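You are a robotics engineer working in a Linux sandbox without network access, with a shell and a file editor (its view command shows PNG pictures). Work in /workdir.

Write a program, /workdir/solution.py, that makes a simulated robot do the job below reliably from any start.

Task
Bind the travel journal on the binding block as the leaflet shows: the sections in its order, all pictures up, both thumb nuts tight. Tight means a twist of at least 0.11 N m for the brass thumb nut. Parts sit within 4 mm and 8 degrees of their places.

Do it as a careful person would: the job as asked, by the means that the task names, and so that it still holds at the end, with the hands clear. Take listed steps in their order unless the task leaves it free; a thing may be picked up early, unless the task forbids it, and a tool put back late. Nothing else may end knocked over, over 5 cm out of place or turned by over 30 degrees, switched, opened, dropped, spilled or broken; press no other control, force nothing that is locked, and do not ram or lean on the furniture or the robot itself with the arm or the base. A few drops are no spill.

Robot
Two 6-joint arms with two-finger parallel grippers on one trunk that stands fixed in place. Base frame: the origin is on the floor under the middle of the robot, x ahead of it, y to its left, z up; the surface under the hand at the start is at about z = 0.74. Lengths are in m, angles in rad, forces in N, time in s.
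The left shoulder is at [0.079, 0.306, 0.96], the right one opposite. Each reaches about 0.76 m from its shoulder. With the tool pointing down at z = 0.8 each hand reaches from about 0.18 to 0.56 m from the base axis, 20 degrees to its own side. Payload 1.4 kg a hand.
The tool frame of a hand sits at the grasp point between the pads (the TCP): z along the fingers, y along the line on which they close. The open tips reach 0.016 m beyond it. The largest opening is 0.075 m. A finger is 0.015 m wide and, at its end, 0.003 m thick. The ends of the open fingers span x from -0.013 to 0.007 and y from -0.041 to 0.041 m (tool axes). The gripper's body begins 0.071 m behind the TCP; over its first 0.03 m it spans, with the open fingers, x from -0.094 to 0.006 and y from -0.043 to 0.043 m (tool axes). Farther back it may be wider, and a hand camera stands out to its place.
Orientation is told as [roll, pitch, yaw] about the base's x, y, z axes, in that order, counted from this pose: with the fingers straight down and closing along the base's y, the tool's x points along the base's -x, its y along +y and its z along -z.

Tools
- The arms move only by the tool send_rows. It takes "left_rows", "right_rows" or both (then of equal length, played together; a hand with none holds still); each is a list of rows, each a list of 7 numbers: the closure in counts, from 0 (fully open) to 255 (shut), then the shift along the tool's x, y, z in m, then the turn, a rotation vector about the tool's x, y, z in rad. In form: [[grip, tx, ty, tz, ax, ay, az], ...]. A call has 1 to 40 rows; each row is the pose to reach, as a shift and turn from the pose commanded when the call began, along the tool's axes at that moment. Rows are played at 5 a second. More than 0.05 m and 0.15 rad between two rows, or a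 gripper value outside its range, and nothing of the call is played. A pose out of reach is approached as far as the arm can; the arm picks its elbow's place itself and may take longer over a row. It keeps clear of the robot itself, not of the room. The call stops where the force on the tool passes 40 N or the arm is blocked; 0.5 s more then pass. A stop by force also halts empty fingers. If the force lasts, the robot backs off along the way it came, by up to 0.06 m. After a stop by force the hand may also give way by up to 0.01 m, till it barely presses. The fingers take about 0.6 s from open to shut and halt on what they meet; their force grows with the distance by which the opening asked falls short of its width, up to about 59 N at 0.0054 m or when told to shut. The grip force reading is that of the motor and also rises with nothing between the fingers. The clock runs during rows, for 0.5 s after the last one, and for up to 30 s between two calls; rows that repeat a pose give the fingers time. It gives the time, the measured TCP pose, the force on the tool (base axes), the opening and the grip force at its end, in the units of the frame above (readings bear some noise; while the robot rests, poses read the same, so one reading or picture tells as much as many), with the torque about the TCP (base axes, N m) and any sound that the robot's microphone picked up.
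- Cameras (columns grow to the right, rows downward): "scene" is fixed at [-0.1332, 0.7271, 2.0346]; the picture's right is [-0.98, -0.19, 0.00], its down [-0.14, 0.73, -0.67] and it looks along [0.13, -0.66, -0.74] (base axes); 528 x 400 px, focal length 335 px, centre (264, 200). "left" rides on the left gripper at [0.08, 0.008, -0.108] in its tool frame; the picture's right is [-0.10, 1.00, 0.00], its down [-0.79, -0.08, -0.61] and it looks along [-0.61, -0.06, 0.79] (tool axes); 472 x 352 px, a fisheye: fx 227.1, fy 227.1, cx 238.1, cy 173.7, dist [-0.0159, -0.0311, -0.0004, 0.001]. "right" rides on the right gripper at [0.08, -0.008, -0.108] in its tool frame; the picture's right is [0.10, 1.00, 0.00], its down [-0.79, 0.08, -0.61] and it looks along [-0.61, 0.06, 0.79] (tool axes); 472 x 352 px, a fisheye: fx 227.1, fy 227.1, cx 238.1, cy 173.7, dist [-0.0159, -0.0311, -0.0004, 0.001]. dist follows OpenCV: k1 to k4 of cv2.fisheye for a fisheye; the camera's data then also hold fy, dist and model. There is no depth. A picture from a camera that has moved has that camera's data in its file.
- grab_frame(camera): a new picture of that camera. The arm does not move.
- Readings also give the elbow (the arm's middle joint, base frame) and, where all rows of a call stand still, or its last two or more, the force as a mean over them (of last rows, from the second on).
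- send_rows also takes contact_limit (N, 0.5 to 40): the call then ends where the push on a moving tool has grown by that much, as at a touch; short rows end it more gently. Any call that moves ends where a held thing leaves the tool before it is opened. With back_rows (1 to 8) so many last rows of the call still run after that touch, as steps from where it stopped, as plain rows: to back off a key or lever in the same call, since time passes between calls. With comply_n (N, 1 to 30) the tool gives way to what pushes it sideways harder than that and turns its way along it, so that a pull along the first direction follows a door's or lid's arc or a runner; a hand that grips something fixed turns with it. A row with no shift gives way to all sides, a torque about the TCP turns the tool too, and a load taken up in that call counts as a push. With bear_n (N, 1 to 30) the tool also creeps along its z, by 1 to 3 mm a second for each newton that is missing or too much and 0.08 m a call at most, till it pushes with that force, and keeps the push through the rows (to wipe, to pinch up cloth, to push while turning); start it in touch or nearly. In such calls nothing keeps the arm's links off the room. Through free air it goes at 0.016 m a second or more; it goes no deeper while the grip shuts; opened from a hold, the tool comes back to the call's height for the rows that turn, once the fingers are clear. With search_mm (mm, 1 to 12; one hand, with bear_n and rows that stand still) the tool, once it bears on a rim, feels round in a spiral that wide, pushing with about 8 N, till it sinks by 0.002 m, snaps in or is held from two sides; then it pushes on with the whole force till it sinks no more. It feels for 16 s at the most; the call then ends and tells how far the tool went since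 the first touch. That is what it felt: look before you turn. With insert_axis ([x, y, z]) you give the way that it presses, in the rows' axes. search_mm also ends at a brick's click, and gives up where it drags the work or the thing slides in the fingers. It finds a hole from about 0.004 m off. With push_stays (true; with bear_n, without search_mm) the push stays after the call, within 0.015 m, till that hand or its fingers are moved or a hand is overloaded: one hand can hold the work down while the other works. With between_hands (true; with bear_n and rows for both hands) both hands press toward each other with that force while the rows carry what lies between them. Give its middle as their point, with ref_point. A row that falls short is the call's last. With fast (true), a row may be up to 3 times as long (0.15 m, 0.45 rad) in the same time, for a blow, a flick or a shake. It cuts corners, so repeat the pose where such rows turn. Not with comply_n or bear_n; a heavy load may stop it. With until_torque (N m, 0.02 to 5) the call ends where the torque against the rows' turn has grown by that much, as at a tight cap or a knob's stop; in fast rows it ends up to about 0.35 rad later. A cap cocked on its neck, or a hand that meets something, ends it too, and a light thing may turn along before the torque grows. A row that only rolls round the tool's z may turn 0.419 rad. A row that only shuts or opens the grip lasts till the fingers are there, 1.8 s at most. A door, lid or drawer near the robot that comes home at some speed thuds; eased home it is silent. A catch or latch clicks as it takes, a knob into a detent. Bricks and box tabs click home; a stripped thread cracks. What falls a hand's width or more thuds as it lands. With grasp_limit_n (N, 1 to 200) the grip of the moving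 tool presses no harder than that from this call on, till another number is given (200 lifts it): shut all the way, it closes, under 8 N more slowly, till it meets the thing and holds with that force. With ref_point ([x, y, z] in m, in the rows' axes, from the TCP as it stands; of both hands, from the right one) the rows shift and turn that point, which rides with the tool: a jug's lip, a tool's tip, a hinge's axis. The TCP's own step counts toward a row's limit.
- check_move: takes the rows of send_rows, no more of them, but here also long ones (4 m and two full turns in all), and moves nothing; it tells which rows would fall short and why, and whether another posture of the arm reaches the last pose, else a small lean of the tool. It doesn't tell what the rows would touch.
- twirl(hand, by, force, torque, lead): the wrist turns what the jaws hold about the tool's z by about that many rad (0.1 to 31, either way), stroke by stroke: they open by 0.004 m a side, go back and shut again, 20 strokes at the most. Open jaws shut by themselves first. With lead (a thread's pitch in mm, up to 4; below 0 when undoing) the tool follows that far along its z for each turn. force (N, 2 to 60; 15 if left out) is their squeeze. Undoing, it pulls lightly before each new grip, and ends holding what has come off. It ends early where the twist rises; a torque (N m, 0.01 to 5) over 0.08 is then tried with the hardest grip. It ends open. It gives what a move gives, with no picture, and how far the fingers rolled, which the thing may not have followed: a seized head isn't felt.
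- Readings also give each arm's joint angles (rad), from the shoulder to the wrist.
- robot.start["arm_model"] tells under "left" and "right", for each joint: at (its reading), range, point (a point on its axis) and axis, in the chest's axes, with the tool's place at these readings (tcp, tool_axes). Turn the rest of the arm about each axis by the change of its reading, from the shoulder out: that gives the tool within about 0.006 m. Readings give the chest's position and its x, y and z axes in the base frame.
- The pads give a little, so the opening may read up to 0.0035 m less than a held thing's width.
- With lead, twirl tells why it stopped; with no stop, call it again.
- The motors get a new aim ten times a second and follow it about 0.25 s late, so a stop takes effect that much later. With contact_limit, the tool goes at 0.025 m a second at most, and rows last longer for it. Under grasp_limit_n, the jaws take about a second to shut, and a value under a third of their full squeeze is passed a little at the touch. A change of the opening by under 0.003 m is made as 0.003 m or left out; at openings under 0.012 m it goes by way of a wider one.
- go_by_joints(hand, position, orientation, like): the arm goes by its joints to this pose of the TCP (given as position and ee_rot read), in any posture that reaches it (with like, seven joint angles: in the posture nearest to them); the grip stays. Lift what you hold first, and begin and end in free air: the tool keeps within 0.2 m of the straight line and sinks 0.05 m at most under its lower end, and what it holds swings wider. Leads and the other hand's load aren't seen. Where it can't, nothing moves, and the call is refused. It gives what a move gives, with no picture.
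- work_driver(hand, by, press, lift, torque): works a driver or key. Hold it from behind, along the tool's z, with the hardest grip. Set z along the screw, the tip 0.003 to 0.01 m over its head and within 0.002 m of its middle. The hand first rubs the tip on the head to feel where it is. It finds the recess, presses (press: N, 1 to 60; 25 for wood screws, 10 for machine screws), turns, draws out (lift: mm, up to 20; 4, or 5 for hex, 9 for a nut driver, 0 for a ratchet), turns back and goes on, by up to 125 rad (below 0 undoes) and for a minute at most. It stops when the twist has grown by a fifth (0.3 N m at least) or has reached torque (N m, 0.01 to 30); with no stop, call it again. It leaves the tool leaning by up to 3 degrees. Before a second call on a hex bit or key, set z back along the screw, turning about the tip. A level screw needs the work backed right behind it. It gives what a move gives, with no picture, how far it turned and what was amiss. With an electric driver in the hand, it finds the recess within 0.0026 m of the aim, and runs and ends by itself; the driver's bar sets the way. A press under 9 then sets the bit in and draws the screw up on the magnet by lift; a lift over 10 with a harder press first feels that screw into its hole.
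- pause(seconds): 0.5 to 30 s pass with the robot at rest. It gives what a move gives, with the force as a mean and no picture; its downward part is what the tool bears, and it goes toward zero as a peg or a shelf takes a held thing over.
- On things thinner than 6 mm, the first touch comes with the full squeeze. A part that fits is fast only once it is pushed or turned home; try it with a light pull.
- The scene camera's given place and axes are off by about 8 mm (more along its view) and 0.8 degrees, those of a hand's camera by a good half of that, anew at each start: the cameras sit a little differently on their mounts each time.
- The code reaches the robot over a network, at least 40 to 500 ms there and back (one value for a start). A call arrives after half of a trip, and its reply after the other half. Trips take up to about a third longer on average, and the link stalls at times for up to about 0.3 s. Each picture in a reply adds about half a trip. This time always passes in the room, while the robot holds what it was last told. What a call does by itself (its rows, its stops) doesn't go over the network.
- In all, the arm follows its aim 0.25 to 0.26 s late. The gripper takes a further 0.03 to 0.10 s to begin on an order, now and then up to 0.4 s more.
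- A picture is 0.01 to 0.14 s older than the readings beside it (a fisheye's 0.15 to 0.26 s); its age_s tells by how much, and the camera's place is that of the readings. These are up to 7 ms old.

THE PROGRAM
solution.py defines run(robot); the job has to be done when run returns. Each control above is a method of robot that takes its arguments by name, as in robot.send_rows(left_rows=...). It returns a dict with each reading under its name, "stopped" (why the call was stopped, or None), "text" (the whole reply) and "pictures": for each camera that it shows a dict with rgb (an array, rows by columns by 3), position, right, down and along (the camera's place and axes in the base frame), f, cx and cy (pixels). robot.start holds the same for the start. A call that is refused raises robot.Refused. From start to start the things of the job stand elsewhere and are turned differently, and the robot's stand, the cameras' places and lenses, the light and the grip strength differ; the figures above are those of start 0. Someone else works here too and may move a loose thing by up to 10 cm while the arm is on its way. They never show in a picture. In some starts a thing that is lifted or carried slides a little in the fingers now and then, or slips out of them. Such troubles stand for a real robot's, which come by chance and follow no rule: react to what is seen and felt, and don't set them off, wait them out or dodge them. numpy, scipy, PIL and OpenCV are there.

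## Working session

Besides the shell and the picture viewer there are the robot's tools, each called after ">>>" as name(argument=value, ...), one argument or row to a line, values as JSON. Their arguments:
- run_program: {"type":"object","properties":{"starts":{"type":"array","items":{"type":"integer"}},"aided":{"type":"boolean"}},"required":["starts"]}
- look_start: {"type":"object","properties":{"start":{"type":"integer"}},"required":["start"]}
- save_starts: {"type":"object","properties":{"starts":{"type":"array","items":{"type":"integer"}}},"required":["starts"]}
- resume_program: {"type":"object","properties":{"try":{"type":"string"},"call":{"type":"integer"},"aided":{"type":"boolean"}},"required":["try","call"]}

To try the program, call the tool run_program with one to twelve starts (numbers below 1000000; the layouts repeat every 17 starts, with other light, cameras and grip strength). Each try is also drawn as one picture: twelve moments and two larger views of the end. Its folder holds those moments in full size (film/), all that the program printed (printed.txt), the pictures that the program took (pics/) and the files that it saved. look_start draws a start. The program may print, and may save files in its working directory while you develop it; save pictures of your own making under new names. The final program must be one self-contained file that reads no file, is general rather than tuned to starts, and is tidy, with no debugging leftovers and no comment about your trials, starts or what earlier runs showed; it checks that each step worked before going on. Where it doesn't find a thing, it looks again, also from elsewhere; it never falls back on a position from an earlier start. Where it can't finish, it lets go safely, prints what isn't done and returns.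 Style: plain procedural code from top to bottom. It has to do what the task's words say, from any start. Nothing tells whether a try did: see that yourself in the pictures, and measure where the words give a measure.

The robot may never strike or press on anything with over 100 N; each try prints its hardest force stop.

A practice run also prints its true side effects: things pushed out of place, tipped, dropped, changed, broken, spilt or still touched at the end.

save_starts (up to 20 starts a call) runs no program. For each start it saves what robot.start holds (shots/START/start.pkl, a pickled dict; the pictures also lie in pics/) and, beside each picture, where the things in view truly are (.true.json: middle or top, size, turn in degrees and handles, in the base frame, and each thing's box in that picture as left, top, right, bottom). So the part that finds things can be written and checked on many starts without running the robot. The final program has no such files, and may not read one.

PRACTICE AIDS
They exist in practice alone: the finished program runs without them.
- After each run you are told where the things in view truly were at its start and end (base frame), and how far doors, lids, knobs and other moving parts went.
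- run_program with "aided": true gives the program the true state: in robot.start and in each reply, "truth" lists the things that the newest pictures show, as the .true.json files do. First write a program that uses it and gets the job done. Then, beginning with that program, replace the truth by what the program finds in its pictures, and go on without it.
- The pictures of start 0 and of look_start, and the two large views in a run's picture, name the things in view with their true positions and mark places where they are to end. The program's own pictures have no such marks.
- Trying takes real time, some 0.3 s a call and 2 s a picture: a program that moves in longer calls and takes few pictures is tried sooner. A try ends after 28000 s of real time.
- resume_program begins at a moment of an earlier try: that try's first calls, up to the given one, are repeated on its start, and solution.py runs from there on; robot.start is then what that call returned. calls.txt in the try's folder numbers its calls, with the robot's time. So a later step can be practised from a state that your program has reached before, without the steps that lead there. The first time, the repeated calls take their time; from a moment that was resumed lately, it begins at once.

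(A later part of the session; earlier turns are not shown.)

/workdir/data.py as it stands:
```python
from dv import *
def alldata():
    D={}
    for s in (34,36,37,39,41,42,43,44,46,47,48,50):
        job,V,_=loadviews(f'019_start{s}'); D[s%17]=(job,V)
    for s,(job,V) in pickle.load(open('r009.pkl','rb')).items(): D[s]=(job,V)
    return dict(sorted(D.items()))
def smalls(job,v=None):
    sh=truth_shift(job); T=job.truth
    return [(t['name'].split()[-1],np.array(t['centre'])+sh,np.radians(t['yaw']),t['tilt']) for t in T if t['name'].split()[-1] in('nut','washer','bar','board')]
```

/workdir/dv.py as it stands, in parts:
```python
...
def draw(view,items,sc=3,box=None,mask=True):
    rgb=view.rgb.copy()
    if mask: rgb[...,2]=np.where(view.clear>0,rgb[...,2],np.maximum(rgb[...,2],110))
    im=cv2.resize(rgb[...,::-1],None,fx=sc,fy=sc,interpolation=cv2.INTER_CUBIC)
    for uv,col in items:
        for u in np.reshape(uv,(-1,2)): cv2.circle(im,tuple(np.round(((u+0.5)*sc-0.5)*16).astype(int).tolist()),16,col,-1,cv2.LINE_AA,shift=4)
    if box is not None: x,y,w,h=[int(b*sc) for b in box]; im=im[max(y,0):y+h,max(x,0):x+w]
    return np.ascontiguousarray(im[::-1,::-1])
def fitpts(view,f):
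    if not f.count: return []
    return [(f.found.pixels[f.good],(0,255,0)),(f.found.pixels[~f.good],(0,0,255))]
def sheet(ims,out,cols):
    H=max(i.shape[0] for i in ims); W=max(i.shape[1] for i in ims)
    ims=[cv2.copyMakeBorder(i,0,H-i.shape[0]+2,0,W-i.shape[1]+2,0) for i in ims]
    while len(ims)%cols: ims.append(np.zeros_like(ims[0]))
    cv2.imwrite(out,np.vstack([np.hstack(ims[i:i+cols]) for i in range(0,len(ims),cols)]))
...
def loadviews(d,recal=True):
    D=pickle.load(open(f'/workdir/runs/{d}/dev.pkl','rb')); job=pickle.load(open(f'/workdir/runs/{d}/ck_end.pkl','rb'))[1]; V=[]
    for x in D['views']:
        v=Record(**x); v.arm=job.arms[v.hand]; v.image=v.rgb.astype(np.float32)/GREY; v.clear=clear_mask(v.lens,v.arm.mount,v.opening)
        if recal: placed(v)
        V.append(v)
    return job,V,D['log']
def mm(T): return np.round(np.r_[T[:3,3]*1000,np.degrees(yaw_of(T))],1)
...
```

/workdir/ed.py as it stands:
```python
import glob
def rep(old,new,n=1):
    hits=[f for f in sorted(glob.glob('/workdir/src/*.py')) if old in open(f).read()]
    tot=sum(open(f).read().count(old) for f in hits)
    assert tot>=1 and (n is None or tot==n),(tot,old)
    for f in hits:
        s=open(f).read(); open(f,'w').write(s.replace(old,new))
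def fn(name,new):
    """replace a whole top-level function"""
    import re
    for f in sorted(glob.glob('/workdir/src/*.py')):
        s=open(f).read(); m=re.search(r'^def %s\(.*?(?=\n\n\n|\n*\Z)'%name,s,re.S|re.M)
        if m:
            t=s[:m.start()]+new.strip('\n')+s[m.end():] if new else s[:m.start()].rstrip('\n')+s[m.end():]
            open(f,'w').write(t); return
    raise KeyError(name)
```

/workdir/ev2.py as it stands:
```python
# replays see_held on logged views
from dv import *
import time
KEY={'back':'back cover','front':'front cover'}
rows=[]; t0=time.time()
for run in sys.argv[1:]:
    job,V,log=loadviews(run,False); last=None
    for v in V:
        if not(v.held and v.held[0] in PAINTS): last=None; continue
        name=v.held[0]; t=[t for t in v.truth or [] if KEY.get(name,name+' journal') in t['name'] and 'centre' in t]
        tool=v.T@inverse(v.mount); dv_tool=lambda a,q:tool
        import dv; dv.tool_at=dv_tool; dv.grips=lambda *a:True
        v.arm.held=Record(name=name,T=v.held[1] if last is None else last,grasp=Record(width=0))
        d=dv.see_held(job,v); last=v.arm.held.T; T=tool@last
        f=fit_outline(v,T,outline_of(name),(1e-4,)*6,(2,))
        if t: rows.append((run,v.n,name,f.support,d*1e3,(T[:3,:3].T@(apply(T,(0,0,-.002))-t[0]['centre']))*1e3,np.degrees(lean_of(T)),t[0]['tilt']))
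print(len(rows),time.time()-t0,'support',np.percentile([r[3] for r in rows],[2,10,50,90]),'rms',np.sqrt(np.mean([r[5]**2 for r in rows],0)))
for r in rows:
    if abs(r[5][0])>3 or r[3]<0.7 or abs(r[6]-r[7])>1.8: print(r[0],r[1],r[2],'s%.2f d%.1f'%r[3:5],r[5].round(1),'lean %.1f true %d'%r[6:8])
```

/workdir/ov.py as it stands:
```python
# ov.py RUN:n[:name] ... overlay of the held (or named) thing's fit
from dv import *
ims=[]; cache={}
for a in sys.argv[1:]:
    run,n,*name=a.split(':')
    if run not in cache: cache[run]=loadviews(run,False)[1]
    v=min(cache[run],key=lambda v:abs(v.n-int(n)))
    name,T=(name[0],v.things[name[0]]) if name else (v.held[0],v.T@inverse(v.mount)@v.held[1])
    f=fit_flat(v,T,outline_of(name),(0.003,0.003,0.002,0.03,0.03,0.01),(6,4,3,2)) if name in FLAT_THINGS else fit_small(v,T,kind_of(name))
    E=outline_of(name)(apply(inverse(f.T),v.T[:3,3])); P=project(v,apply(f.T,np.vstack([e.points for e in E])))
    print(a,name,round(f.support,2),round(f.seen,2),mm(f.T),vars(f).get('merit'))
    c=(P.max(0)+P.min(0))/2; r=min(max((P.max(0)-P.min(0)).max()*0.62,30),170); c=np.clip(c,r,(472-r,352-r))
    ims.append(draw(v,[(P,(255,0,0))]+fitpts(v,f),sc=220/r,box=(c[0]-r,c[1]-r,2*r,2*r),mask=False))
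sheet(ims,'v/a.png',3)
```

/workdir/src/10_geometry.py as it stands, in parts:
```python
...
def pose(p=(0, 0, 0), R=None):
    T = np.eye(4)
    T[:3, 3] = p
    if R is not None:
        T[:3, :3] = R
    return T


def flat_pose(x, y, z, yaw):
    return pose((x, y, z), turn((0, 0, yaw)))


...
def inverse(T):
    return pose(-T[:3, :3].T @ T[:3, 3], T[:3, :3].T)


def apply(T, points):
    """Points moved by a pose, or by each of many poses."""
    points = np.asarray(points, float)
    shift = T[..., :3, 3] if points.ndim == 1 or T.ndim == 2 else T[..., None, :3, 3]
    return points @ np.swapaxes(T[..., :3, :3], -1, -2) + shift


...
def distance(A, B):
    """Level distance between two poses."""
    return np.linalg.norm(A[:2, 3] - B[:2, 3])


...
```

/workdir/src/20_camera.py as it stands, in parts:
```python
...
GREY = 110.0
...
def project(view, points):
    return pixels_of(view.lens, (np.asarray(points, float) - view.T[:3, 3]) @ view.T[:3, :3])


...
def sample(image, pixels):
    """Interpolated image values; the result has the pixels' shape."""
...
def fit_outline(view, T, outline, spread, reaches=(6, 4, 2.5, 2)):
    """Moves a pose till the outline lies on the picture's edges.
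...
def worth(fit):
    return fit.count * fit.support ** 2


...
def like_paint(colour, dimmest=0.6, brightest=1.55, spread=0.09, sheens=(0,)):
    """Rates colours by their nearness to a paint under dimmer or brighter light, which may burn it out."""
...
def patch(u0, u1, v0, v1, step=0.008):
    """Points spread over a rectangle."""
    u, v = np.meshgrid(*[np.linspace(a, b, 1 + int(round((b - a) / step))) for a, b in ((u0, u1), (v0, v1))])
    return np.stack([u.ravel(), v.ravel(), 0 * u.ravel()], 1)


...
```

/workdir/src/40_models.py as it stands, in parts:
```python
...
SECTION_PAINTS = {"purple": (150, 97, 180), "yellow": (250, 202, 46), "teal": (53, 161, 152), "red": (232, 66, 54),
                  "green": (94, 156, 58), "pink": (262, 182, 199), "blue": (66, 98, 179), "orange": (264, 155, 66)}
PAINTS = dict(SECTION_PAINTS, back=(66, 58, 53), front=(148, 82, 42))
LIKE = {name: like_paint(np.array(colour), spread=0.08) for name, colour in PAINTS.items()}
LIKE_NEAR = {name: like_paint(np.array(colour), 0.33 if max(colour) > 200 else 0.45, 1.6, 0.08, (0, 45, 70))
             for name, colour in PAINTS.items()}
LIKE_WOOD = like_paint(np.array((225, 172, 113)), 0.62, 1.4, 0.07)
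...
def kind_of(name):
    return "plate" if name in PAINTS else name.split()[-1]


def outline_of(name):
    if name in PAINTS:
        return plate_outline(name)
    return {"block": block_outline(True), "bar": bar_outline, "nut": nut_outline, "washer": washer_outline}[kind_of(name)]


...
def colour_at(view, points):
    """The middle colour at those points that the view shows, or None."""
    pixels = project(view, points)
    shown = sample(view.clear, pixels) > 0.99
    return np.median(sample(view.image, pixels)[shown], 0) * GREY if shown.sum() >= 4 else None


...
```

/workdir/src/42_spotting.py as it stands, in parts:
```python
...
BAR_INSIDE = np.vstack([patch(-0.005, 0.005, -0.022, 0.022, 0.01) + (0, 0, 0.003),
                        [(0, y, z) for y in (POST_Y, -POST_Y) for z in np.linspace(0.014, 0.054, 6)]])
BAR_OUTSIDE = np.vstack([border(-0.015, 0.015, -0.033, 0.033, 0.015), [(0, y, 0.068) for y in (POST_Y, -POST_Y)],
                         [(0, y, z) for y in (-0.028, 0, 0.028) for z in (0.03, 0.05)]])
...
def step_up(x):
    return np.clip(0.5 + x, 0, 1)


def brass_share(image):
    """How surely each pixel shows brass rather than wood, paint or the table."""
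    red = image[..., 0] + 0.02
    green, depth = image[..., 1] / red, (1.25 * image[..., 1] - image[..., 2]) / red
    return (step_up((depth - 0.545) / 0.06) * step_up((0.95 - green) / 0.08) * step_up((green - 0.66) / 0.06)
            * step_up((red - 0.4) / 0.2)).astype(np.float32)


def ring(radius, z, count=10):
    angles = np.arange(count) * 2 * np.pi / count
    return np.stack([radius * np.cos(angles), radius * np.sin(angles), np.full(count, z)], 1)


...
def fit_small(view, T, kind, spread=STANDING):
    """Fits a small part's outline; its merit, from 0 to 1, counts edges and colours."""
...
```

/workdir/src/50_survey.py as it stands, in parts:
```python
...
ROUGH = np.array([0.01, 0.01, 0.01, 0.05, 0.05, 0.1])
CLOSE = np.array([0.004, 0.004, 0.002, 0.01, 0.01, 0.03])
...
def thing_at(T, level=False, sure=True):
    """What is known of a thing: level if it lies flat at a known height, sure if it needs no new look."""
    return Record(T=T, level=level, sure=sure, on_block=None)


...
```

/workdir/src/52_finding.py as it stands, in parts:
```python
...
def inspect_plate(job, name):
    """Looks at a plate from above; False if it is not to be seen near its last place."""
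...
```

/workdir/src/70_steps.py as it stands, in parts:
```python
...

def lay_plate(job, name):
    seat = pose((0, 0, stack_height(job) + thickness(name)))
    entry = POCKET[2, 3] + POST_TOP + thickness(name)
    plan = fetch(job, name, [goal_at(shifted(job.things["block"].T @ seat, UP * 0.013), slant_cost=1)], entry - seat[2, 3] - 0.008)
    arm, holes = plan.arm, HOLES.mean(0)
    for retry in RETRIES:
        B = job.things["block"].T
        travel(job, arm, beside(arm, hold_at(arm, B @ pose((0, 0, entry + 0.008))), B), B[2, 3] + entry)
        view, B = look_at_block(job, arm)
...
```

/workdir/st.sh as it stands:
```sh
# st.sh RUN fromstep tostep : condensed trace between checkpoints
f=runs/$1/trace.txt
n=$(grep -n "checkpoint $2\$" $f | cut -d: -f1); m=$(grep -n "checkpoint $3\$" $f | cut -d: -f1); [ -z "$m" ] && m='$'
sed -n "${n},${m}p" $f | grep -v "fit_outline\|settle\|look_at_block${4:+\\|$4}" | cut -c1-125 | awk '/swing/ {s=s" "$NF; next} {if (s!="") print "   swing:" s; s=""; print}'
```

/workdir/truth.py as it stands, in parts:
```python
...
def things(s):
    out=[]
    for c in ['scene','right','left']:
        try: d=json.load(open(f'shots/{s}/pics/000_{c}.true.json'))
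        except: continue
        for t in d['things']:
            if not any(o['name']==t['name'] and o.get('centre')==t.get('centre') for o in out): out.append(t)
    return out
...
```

View /workdir/v/a.png

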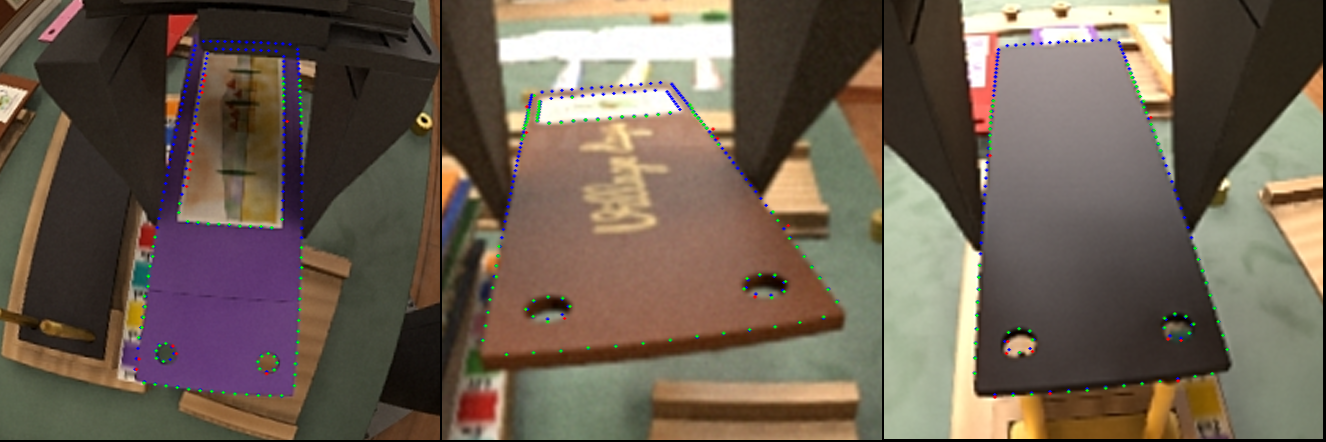

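```bash
cd /workdir && python - <<'E'
from ed import *
rep('''LIKE_NEAR = {name: like_paint(np.array(colour), 0.33 if max(colour) > 200 else 0.45, 1.6, 0.08, (0, 45, 70))
             for name, colour in PAINTS.items()}''','''LIKE_NEAR = {name: like_paint(np.array(colour), 0.3, 1.6, 0.08, (0, 45, 70)) if name in SECTION_PAINTS else
             like_paint(np.array(colour), 0.45, 1.6, 0.08, (0, 45, 70, 95, 120)) for name, colour in PAINTS.items()}''')
E
(OMP_NUM_THREADS=1 python ev2.py 026_start2 026_start6 > v/e1.txt 2>&1 & OMP_NUM_THREADS=1 python ev2.py 026_start14 022_start5 022_start6 022_start14 > v/e2.txt 2>&1; wait; cat v/e1.txt v/e2.txt); python ov.py 026_start16:91:bar 026_start16:95:bar "026_start14:401:first nut"
cat > a.py <<'E'
from dv import *
for run,ns,name in (('026_start16',(91,93,95),'bar'),('026_start14',(401,407,413),'first nut')):
    V=loadviews(run,False)[1]
    for v in V:
        if v.n in ns:
            f=fit_small(v,v.things[name],kind_of(name)); I,O=(BAR_INSIDE,BAR_OUTSIDE) if name=='bar' else (ring(.005,.0065),ring(.0146,0))
            i,o=(sample(v.image,project(v,apply(f.T,P))) for P in (I,O)); print(v.n,brass_share(i).mean(),brass_share(o).mean(),np.median(i,0)*GREY,np.median(o,0)*GREY)
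E
python a.py
```

```text
105 19.70695161819458 support [0.79 0.84 0.93 0.97] rms [1.34 1.43 1.8 ]
026_start2 155 back s0.86 d3.1 [ 4.6  3.2 -2.1] lean 0.8 true 0
026_start2 275 teal s0.90 d1.0 [3.7 2.3 1. ] lean 1.0 true 1
026_start2 352 pink s0.88 d5.4 [3.6 1.1 2.5] lean 0.5 true 1
026_start2 354 pink s0.89 d0.4 [4.2 1.1 3. ] lean 1.8 true 2
026_start2 359 pink s0.90 d0.2 [ 4.2 -0.5  3. ] lean 0.7 true 1
026_start2 541 front s0.82 d2.6 [3.1 5.5 1. ] lean 0.7 true 1
026_start2 571 front s0.86 d7.9 [-0.2  2.9  2.4] lean 3.8 true 1
026_start2 573 front s0.96 d4.8 [ 0.5  1.3 -0.7] lean 1.9 true 4
131 23.01208734512329 support [0.79 0.87 0.94 0.98] rms [0.88 0.83 1.88]
026_start16:91:bar bar 0.8 1.0 [396.6 127.4 770.8 -86.6] 0.36
026_start16:95:bar bar 0.83 1.0 [398.7 127.8 768.5 -87.1] 0.3261831550943581
026_start14:401:first nut first nut 0.95 1.0 [ 207.9 -134.8  750.1    0. ] 0.34596649296336657
91 0.053401254 0.0 [198.09 122.3   34.09] [194.32 143.32 102.62]
93 0.34921888 0.0 [195.5  117.23  33.71] [190.93 136.59  95.31]
95 0.39102614 0.13007961 [195.27 120.09  42.92] [175.55 120.92  72.08]
401 0.18326882 0.00048235146 [75.51 50.4  14.44] [54.31 56.22 45.52]
407 0.0 0.0 [58.42 53.15 49.5 ] [60.41 54.53 50.92]
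413 0.086979 0.0 [65.94 41.53 10.54] [47.27 50.88 39.41]
```

View /workdir/v/a.png

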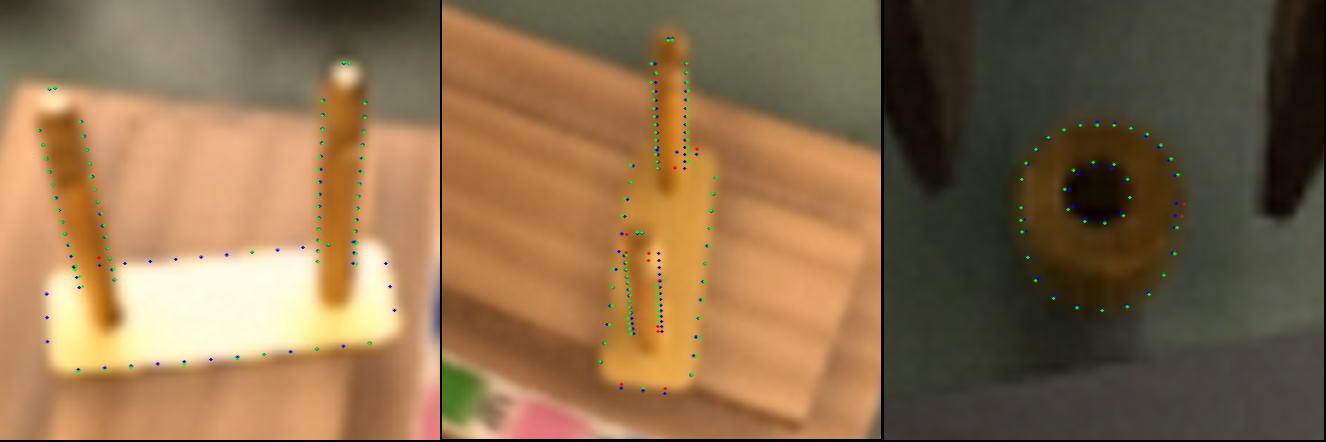

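```bash
cd /workdir && python - <<'E'
from ed import *
rep('step_up((green - 0.66) / 0.06)','step_up((green - 0.585) / 0.05)')
E
cat > a.py <<'E'
from dv import *
job,V,log=loadviews('026_start2',False); ims=[]
for n in (329,333,359):
    v=[v for v in V if v.n==n][0]
    if n<340:
        import dv; dv.look_at=lambda *a:v; job.things['pink']=thing_at(v.things['pink']); print(n,dv.inspect_plate(job,'pink'),mm(job.things['pink'].T),job.things['pink'].level,[(t['centre'],t['yaw'],t['tilt']) for t in v.truth if 'pink' in t['name']]); continue
    for du in (0,-.003,-.0065):
        T=v.T@inverse(v.mount)@v.held[1]@pose((du,0,0))
        f=fit_outline(v,T,outline_of('pink'),(0.003,0.003,0.002,0.03,0.03,0.01),(12,8,5,3,2,2))
        E=outline_of('pink')(apply(inverse(f.T),v.T[:3,3]))
        print(n,round(f.support,2),round(worth(f)),mm(f.T),[ (k,int((f.found.edge[f.good]==k).sum()),len(e.points)) for k,e in enumerate(E)])
        ims.append(draw(v,[(project(v,apply(f.T,np.vstack([e.points for e in E]))),(255,0,0))]+fitpts(v,f),sc=2.0,box=(135,20,230,190),mask=False))
sheet(ims,'v/a.png',3)
E
python a.py
```

```text
329 True [ 551.1 -189.9  755.2  -95.6] False [([0.549, -0.189, 0.756], -97.0, 0)]
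333 True [ 549.  -191.4  755.   -95.7] False [([0.549, -0.189, 0.756], -97.0, 0)]
359 0.71 60 [508.3  15.1 833.8 -96.7] [(0, 19, 42), (1, 26, 42), (2, 12, 13), (3, 1, 13), (4, 8, 8), (5, 6, 8), (6, 16, 24), (7, 21, 24), (8, 1, 9), (9, 9, 9)]
359 0.87 108 [508.5  19.2 834.9 -97.1] [(0, 32, 42), (1, 26, 42), (2, 12, 13), (3, 5, 13), (4, 6, 8), (5, 6, 8), (6, 19, 24), (7, 24, 24), (8, 3, 9), (9, 9, 9)]
359 0.87 106 [508.5  19.2 834.8 -97.1] [(0, 32, 42), (1, 26, 42), (2, 12, 13), (3, 5, 13), (4, 6, 8), (5, 6, 8), (6, 18, 24), (7, 24, 24), (8, 3, 9), (9, 9, 9)]
```

View /workdir/v/a.png

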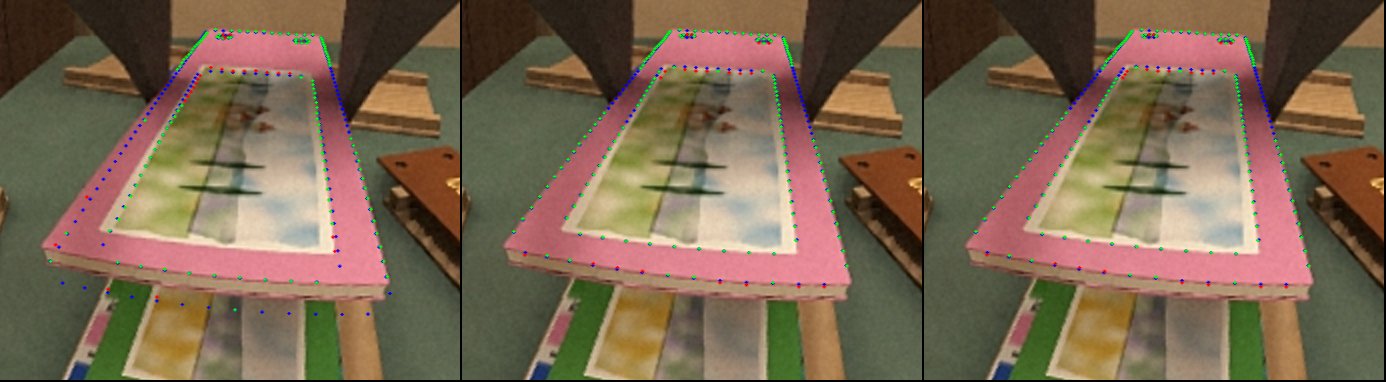

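```bash
cd /workdir && cat > a.py <<'E'
from dv import *
job,V,log=loadviews('026_start2',False); ims=[]
v=[v for v in V if v.n==329][0]
for T,sp in ((v.things['pink'],ROUGH),(flat_pose(.549,-.189,.758,np.radians(-97)),CLOSE),(flat_pose(.549,-.189,.758,np.radians(-97)),ROUGH)):
        f=fit_outline(v,T,outline_of('pink'),sp,(10,7,5,3,2,2))
        E=outline_of('pink')(apply(inverse(f.T),v.T[:3,3])); P=project(v,apply(f.T,np.vstack([e.points for e in E])))
        print(round(f.support,2),round(worth(f)),mm(f.T),np.degrees(f.T[:2,2]),[ (k,int((f.found.edge[f.good]==k).sum()),len(e.points)) for k,e in enumerate(E)])
        c=P.mean(0); ims.append(draw(v,[(P,(255,0,0))]+fitpts(v,f),sc=3,box=(c[0]-100,c[1]-42,200,84),mask=False))
sheet(ims,'v/a.png',2); print(np.median(sample(v.image,project(v,apply(f.T,patch(-.06,-.03,-.02,.02)))),0)*GREY,np.median(sample(v.image,project(v,apply(f.T,patch(-.02,.07,.0195,.0195)))),0)*GREY)
E
python a.py
```

```text
0.73 73 [ 551.1 -189.9  755.2  -95.6] [ 1.82 -2.81] [(0, 16, 42), (1, 40, 42), (2, 13, 13), (3, 12, 13), (4, 8, 8), (5, 5, 8), (6, 24, 24), (7, 8, 24), (8, 7, 9), (9, 5, 9)]
0.71 68 [ 551.1 -189.4  755.   -96. ] [ 1.59 -2.24] [(0, 23, 42), (1, 40, 42), (2, 13, 13), (3, 12, 13), (4, 6, 8), (5, 5, 8), (6, 24, 24), (7, 6, 24), (8, 4, 9), (9, 2, 9)]
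0.72 71 [ 551.1 -189.8  755.1  -95.7] [ 1.87 -2.76] [(0, 18, 42), (1, 40, 42), (2, 13, 13), (3, 12, 13), (4, 8, 8), (5, 5, 8), (6, 24, 24), (7, 5, 24), (8, 7, 9), (9, 5, 9)]
[197.54 110.23 118.99] [224.58 181.91 163.52]
```

View /workdir/v/a.png

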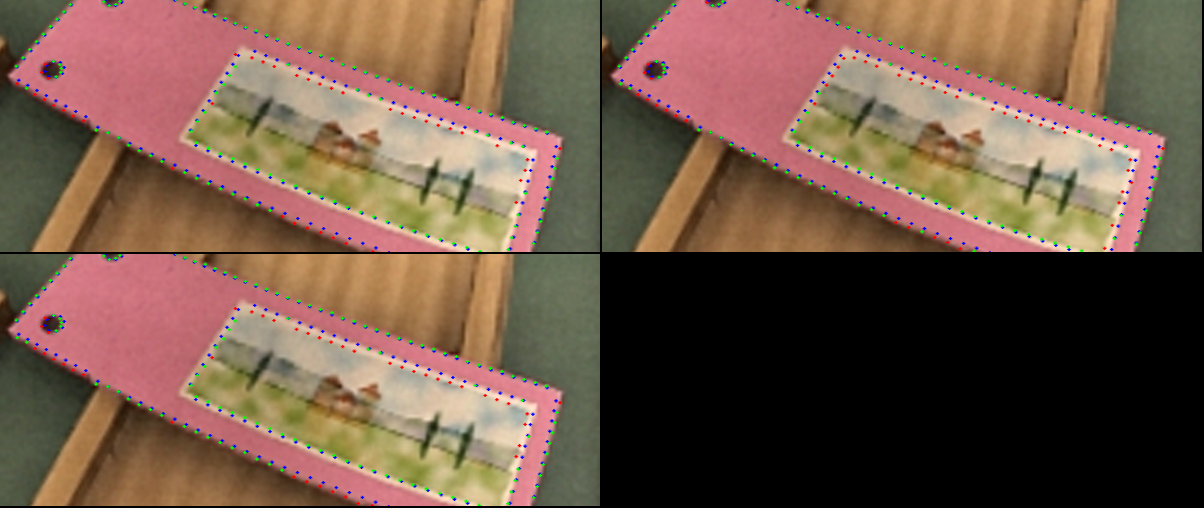

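```bash
cd /workdir && cat > a.py <<'E'
from dv import *
C={n:[] for n in SECTION_PAINTS}
for run in ['026_start2','026_start6','026_start14','026_start16','022_start5','020_start5']:
    V=loadviews(run,False)[1]
    for v in V:
        if v.tag.split(':')[0] in('pick','inspect_plate','lay_plate'):
            n=v.tag.split(':')[1]
            if n in C:
                T=v.T@inverse(v.mount)@v.held[1] if v.held else v.things[n]
                c=colour_at(v,apply(T,patch(-.062,-.03,-.02,.02)))
                if c is not None: C[n].append(c)
for n,c in C.items():
    c=np.array(c); c=c[np.argsort(c.sum(1))]; print(n,SECTION_PAINTS[n],[tuple(c[int(k*(len(c)-1))].astype(int).tolist()) for k in (0,.15,.35,.5,.7,.85,1)])
E
python a.py
```

```text
purple (150, 97, 180) [(47, 29, 59), (50, 32, 62), (89, 54, 99), (95, 57, 109), (97, 58, 111), (110, 67, 134), (137, 90, 160)]
yellow (250, 202, 46) [(121, 88, 13), (141, 105, 20), (150, 115, 22), (156, 122, 26), (161, 129, 28), (171, 136, 25), (254, 215, 47)]
teal (53, 161, 152) [(25, 56, 45), (30, 69, 61), (31, 73, 64), (25, 81, 69), (31, 88, 79), (35, 102, 88), (44, 160, 154)]
red (232, 66, 54) [(87, 21, 16), (110, 29, 22), (156, 37, 27), (168, 39, 28), (178, 42, 31), (148, 58, 52), (212, 70, 61)]
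green (94, 156, 58) [(53, 89, 33), (54, 97, 31), (56, 98, 33), (60, 100, 35), (63, 105, 38), (82, 142, 50), (94, 163, 58)]
pink (262, 182, 199) [(110, 63, 68), (180, 98, 106), (190, 107, 122), (202, 112, 123), (200, 117, 136), (211, 120, 137), (231, 132, 147)]
blue (66, 98, 179) [(35, 51, 99), (39, 60, 106), (39, 58, 111), (43, 63, 113), (42, 65, 114), (44, 64, 120), (59, 94, 181)]
orange (264, 155, 66) [(110, 54, 13), (116, 57, 13), (167, 81, 18), (178, 91, 36), (193, 98, 37), (216, 108, 25), (240, 129, 51)]
```

```bash
cd /workdir && python - <<'E'
from ed import *
rep('''LIKE_NEAR = {name: like_paint(np.array(colour), 0.3, 1.6, 0.08, (0, 45, 70)) if name in SECTION_PAINTS else
             like_paint(np.array(colour), 0.45, 1.6, 0.08, (0, 45, 70, 95, 120)) for name, colour in PAINTS.items()}''',
'''MATT_PAINTS = dict(PAINTS, pink=(255, 143, 160), orange=(255, 127, 32))
LIKE_NEAR = {name: like_paint(np.array(colour), 0.3, 1.6, 0.08, (0, 45, 70)) if name in SECTION_PAINTS else
             like_paint(np.array(colour), 0.45, 1.6, 0.08, (0, 45, 70, 95, 120)) for name, colour in MATT_PAINTS.items()}''')
E
(OMP_NUM_THREADS=1 python ev2.py 026_start2 026_start6 > v/e1.txt 2>&1 & OMP_NUM_THREADS=1 python ev2.py 026_start14 022_start5 022_start6 022_start14 > v/e2.txt 2>&1; wait; cat v/e1.txt v/e2.txt)
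cat > a.py <<'E'
from dv import *
import dv
from data import alldata
D=alldata()
for name in ('pink','orange'):
  for lab,like in (('old',like_paint(np.array(PAINTS[name]),0.45,1.6,0.08,(0,45,70))),('new',LIKE_NEAR[name])):
    dv.LIKE_NEAR[name]=like; out=[]
    for s,(j,V) in D.items():
        F=[fit_outline(v,j.things[name].T,outline_of(name),CLOSE,(4,2.5,2)) for v in V if v.tag.startswith('survey') and distance(v.T,j.things[name].T)<.3]
        out.append(np.median([f.support for f in F if f.seen>.6]))
    print(name,lab,np.round(out,2))
job,V,log=loadviews('026_start2',False)
for n in (329,333):
    v=[v for v in V if v.n==n][0]
    dv.look_at=lambda *a:v; job.things['pink']=thing_at(v.things['pink']); print(n,dv.inspect_plate(job,'pink'),mm(job.things['pink'].T),job.things['pink'].level)
E
python a.py
```

```text
105 17.28230595588684 support [0.78 0.83 0.94 0.98] rms [1.17 1.43 1.8 ]
026_start2 155 back s0.86 d3.1 [ 4.6  3.2 -2.1] lean 0.8 true 0
026_start2 275 teal s0.90 d1.0 [3.7 2.3 1. ] lean 1.0 true 1
026_start2 541 front s0.82 d2.6 [3.1 5.5 1. ] lean 0.7 true 1
026_start2 571 front s0.86 d7.9 [-0.2  2.9  2.4] lean 3.8 true 1
026_start2 573 front s0.96 d4.8 [ 0.5  1.3 -0.7] lean 1.9 true 4
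131 21.79220938682556 support [0.79 0.87 0.94 0.99] rms [0.88 0.83 1.89]
pink old [0.95 0.9  0.92 0.87 0.85 0.96 0.91 0.95 0.92 0.91 0.94 0.9  0.91 0.91 0.89 0.89]
pink new [0.94 0.98 0.92 0.98 0.96 0.98 0.96 0.97 0.93 0.97 0.96 0.98 0.97 0.92 0.98 0.94]
orange old [0.98 0.99 0.99 0.98 1.   0.98 1.   1.   0.99 0.99 0.98 0.99 0.99 0.99 0.98 0.99]
orange new [0.98 0.99 0.99 0.98 1.   0.98 1.   1.   0.98 0.99 0.98 0.99 0.99 0.99 0.99 0.99]
329 True [ 549.1 -188.6  758.   -97.3] True
333 True [ 547.1 -190.   758.   -97.3] True
```

```bash
cd /workdir && for r in 026_start6 022_start5; do echo $r; ./st.sh $r 11 15 "plan_move\|inspect_small\|see block\|pick -" | awk '{$2="";print}' | cut -c1-95; done; ./st.sh 026_start6 0 1 "plan_move\|inspect_small" | awk '{$2="";print}' | cut -c1-95;  for s in 14 2; do ./st.sh 026_start$s 0 1 | grep "enter\|is_seated ->"; done
```

```text
026_start6
326  ## checkpoint 11
326  put_washer first washer [-73. 18. 0.]
329  fit_small -> fit s1.00 v1.00 m1.00 <386.5 -288.9 757.3 y-0.0 l0.0>
331  fit_small -> fit s1.00 v1.00 m1.00 <385.4 -287.7 758.0 y0.0 l0.0>
331  pick first washer R c1.8 p[0. 0. 0.] t0 r0 y-30 via<492.0 0.0 747.5 y-40.0 l0.0>
333  fit_small -> fit s0.82 v1.00 m0.69 <385.8 -287.9 758.5 y0.0 l0.0>
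333  see first washer -> <385.8 -287.9 758.5 y0.0 l0.0>
336  shut -> 16.8
338  see_held -> 0
338  put_down
340  see_held -> 7.255e-05
343  pick first washer L c0.7 p[0. 0. 0.] t10 r0 y-45
346  fit_small -> fit s1.00 v1.00 m1.00 <491.3 1.9 742.5 y-39.9 l0.0>
346  see first washer -> <491.3 1.9 742.5 y-39.9 l0.0>
351  shut -> 17.2
353  see_held -> 0.001438
355  see_held -> 6.953e-05
357  enter -> 0.001569
360  fit_small -> fit s0.91 v1.00 m0.86 <427.5 143.2 813.0 y-91.5 l0.0>
360  ## checkpoint 12
360  put_washer second washer [-73. -18. 0.]
363  fit_small -> fit s1.00 v1.00 m1.00 <435.7 -288.1 757.8 y-0.0 l0.0>
365  fit_small -> fit s1.00 v1.00 m1.00 <433.5 -287.7 758.2 y-0.0 l0.0>
365  pick second washer R c1.3 p[0. 0. 0.] t-20 r0 y-90
367  fit_small -> fit s1.00 v1.00 m1.00 <435.9 -289.8 758.1 y0.1 l0.0>
367  see second washer -> <435.9 -289.8 758.1 y0.1 l0.0>
370  shut -> 17.2
372  see_held -> 1.305e-05
374  see_held -> 7.095e-05
380  enter -> -0.003505
383  fit_small -> fit s0.88 v1.00 m0.88 <392.9 142.8 813.5 y-91.5 l0.0>
383  ## checkpoint 13
383  put_nut first nut [-73. 18. 0.]
385  fit_small -> fit s0.95 v1.00 m0.95 <321.7 -2.6 748.7 y-0.0 l0.0>
388  fit_small -> fit s0.97 v1.00 m0.97 <322.8 -0.8 748.5 y0.0 l0.0>
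388  pick first nut L c0.0 p[0. 0. 0.] t0 r0 y-45
390  fit_small -> fit s0.87 v1.00 m0.87 <321.5 -1.5 747.5 y-0.2 l0.0>
390  see first nut -> <321.5 -1.5 747.5 y-0.2 l0.0>
395  shut -> 15.2
397  see_held -> 0.003733
399  see_held -> 9.218e-05
407  enter -> 0.00159
410  fit_small -> fit s0.79 v1.00 m0.79 <429.0 144.3 829.6 y-91.5 l0.0>
410  ## checkpoint 14
410  put_nut second nut [-73. -18. 0.]
413  fit_small -> fit s0.54 v1.00 m0.13 <261.3 -356.1 747.9 y-167.7 l90.0>
415  fit_small -> fit s0.95 v1.00 m0.95 <260.1 -355.0 747.9 y-0.1 l0.0>
415  pick second nut R c1.4 p[0. 0. 0.] t-20 r0 y15
417  fit_small -> fit s0.89 v1.00 m0.89 <259.0 -353.5 746.6 y1.1 l0.0>
417  see second nut -> <259.0 -353.5 746.6 y1.1 l0.0>
419  shut -> 15.2
421  see_held -> 0.0008802
423  see_held -> 0
428  enter -> 0.00144
431  fit_small -> fit s0.84 v1.00 m0.22 <391.9 143.9 827.8 y-91.1 l0.0>
431  ## checkpoint 15
022_start5
377  ## checkpoint 11
377  put_washer first washer [-73. 18. 0.]
380  fit_small -> fit s0.91 v1.00 m0.91 <336.1 -349.9 758.6 y-0.0 l0.0>
382  fit_small -> fit s0.33 v1.00 m0.33 <342.8 -356.8 742.2 y-0.0 l0.0>
382  pick first washer R c0.3 p[0. 0. 0.] t0 r0 y60
384  fit_small -> fit s1.00 v1.00 m1.00 <336.5 -350.1 758.3 y0.0 l0.0>
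384  see first washer -> <336.5 -350.1 758.3 y0.0 l0.0>
389  shut -> 16.8
391  see_held -> 0.001196
394  see_held -> 0.001339
394  see_posts -> (,<365.6 12.8 769.6 y-89.2 l0.0>)
400  see_held -> 0.0002707
401  lower -> 0.007671
403  see_held -> 0.0001097
403  see_posts -> (,<365.7 12.6 770.1 y-89.2 l0.0>)
409  see_held -> 0.001646
415  see_held -> 0.0001916
416  lower -> 0.005831
418  see_held -> 0.0002103
418  see_posts -> (,<365.4 12.7 770.3 y-89.1 l0.0>)
424  see_held -> 2.79e-05
425  lower -> 0.002993
428  fit_small -> fit s0.85 v1.00 m0.81 <382.0 87.6 813.4 y-89.3 l0.0>
428  ## checkpoint 12
428  put_washer second washer [-73. -18. 0.]
430  fit_small -> fit s0.91 v1.00 m0.90 <287.1 -352.9 758.6 y0.0 l0.0>
432  fit_small -> fit s0.27 v1.00 m0.27 <292.6 -360.2 742.4 y0.0 l0.0>
432  pick second washer R c0.1 p[0. 0. 0.] t0 r0 y-15
434  fit_small -> fit s0.91 v1.00 m0.87 <286.5 -352.7 758.3 y0.0 l0.0>
434  see second washer -> <286.5 -352.7 758.3 y0.0 l0.0>
439  shut -> 16.1
441  see_held -> 0.001121
443  see_held -> 0.000194
443  see_posts -> (,<365.2 12.2 769.8 y-89.1 l0.0>)
449  see_held -> 0.000209
450  lower -> 0.004647
452  see_held -> 0.0001627
452  see_posts -> (,<365.1 12.8 770.2 y-89.1 l0.0>)
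458  see_held -> 0.00017
459  lower -> 0.006428
461  see_held -> 0.0001392
461  see_posts -> (,<365.3 12.6 770.1 y-89.2 l0.0>)
467  see_held -> 0.0001286
468  lower -> 0.00187
471  fit_small -> fit s0.82 v1.00 m0.65 <346.2 86.5 813.1 y-89.2 l0.0>
471  ## checkpoint 13
471  put_nut first nut [-73. 18. 0.]
473  fit_small -> fit s0.87 v1.00 m0.87 <231.2 -68.3 747.9 y-0.3 l0.0>
476  fit_small -> fit s0.79 v1.00 m0.71 <233.6 -67.2 749.5 y-0.1 l0.0>
476  pick first nut R c0.4 p[0. 0. 0.] t0 r0 y-45
479  fit_small -> fit s0.89 v1.00 m0.75 <232.3 -67.9 747.2 y-0.1 l0.0>
479  see first nut -> <232.3 -67.9 747.2 y-0.1 l0.0>
483  shut -> 15.0
485  see_held -> 0.0001764
487  see_held -> 8.196e-05
487  see_posts -> (,<365.6 12.6 769.7 y-89.1 l0.0>)
493  see_held -> 4.503e-05
494  lower -> 0.005037
496  see_held -> 5.766e-05
496  see_posts -> (,<365.3 12.7 770.3 y-89.1 l0.0>)
502  see_held -> 6.13e-05
503  lower -> 0.006267
505  see_held -> 7.052e-05
505  see_posts -> (,<365.3 12.9 770.1 y-89.1 l0.0>)
511  see_held -> 8.293e-05
512  lower -> 0.00148
515  fit_small -> fit s0.89 v1.00 m0.89 <382.3 87.0 828.5 y-88.9 l0.0>
515  ## checkpoint 14
515  put_nut second nut [-73. -18. 0.]
517  fit_small -> fit s0.95 v1.00 m0.95 <469.9 -458.6 747.4 y0.3 l0.0>
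519  fit_small -> fit s0.87 v1.00 m0.87 <468.7 -460.8 748.4 y0.1 l0.0>
519  pick second nut R c0.2 p[0. 0. 0.] t0 r0 y-75
521  fit_small -> fit s0.91 v0.89 m0.91 <470.2 -459.2 747.2 y0.5 l0.0>
521  see second nut -> <470.2 -459.2 747.2 y0.5 l0.0>
526  shut -> 15.3
528  see_held -> 0.001074
530  see_held -> 0.0002001
530  see_posts -> (,<365.4 12.0 769.8 y-89.1 l0.0>)
536  see_held -> 7.709e-05
537  lower -> 0.006273
539  see_held -> 0.0004124
539  see_posts -> (,<365.1 12.7 770.3 y-89.2 l0.0>)
545  see_held -> 0.00025
546  lower -> 0.005831
548  see_held -> 0.0002907
548  see_posts -> (,<365.3 12.5 770.3 y-89.1 l0.0>)
554  see_held -> 0.0002807
555  lower -> 0.003107
558  fit_small -> fit s0.87 v1.00 m0.87 <345.8 86.0 828.8 y-89.3 l0.0>
558  ## checkpoint 15
38  ## checkpoint 0
38  set_bar
41  fit_small -> fit s0.96 v1.00 m0.96 <560.7 -362.0 740.4 y125.0 l0.3>
43  fit_small -> fit s0.88 v1.00 m0.88 <558.5 -363.1 741.1 y124.7 l0.2>
43  fit_small -> fit s0.97 v1.00 m0.97 <560.6 -362.0 740.4 y125.0 l0.6>
43  fit_small -> fit s0.82 v1.00 m0.82 <559.8 -362.2 740.3 y124.8 l0.8>
43  stand_bar_on_block (,)
43  pick bar R c1.6 p[ 0. 0. 40.] t16 r0 y180 via<406.9 69.9 775.0 y-136.6 l0.0>
45  fit_small -> fit s0.89 v1.00 m0.89 <561.8 -361.6 740.4 y125.3 l0.3>
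45  see bar -> <561.8 -361.6 740.4 y125.3 l0.3>
47  shut -> 41.0
49  see_held -> 0.001305
49  pick -> True
51  see_held -> 0.0005344
51  see block 0.15 -> <406.2 70.2 771.6 y-91.5 l0.0>
51  put_down
53  see_held -> 0.0002436
56  pick bar L c0.0 p[ 0. 0. 40.] t8 r0 y180
59  fit_small -> fit s0.83 v1.00 m0.83 <405.4 70.8 770.3 y-134.1 l0.1>
59  see bar -> <405.5 70.9 770.0 y-134.1 l0.1>
64  shut -> 41.0
66  see_held -> 0.0006595
66  pick -> True
68  see_held -> 0.001038
68  see block 0.15 -> <406.9 70.4 771.7 y-91.5 l0.0>
76  enter -> 0.004002
78  see_held -> 0.0003973
78  see block 0.15 -> <407.8 69.9 771.0 y-91.5 l0.0>
84  enter -> 0.0007485
86  bar_is_seated
88  see block -> <406.8 70.3 769.3 y-91.6 l0.0>
88  fit_small -> fit s0.86 v1.00 m0.69 <408.9 143.3 764.6 y-92.6 l0.9>
88  bar_is_seated -> True
88  ## checkpoint 1
  70    195  enter  -> 0.004727
  78    210  enter  -> 0.004769
  82    220  enter  -> 0.003117
  86    227   bar_is_seated -> True
  81    223  enter  -> 0.004732
  91    241  enter  -> 0.004659
  97    253  enter  -> 0.004698
 101    262  enter  -> 0.004863
 111    280  enter  -> 0.004301
 115    289  enter  -> 0.00444
 125    307  enter  -> 0.004714
 129    316  enter  -> 0.004555
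 133    325  enter  -> 0.004354
 143    343  enter  -> 0.0005835
 147    353   bar_is_seated -> True
```

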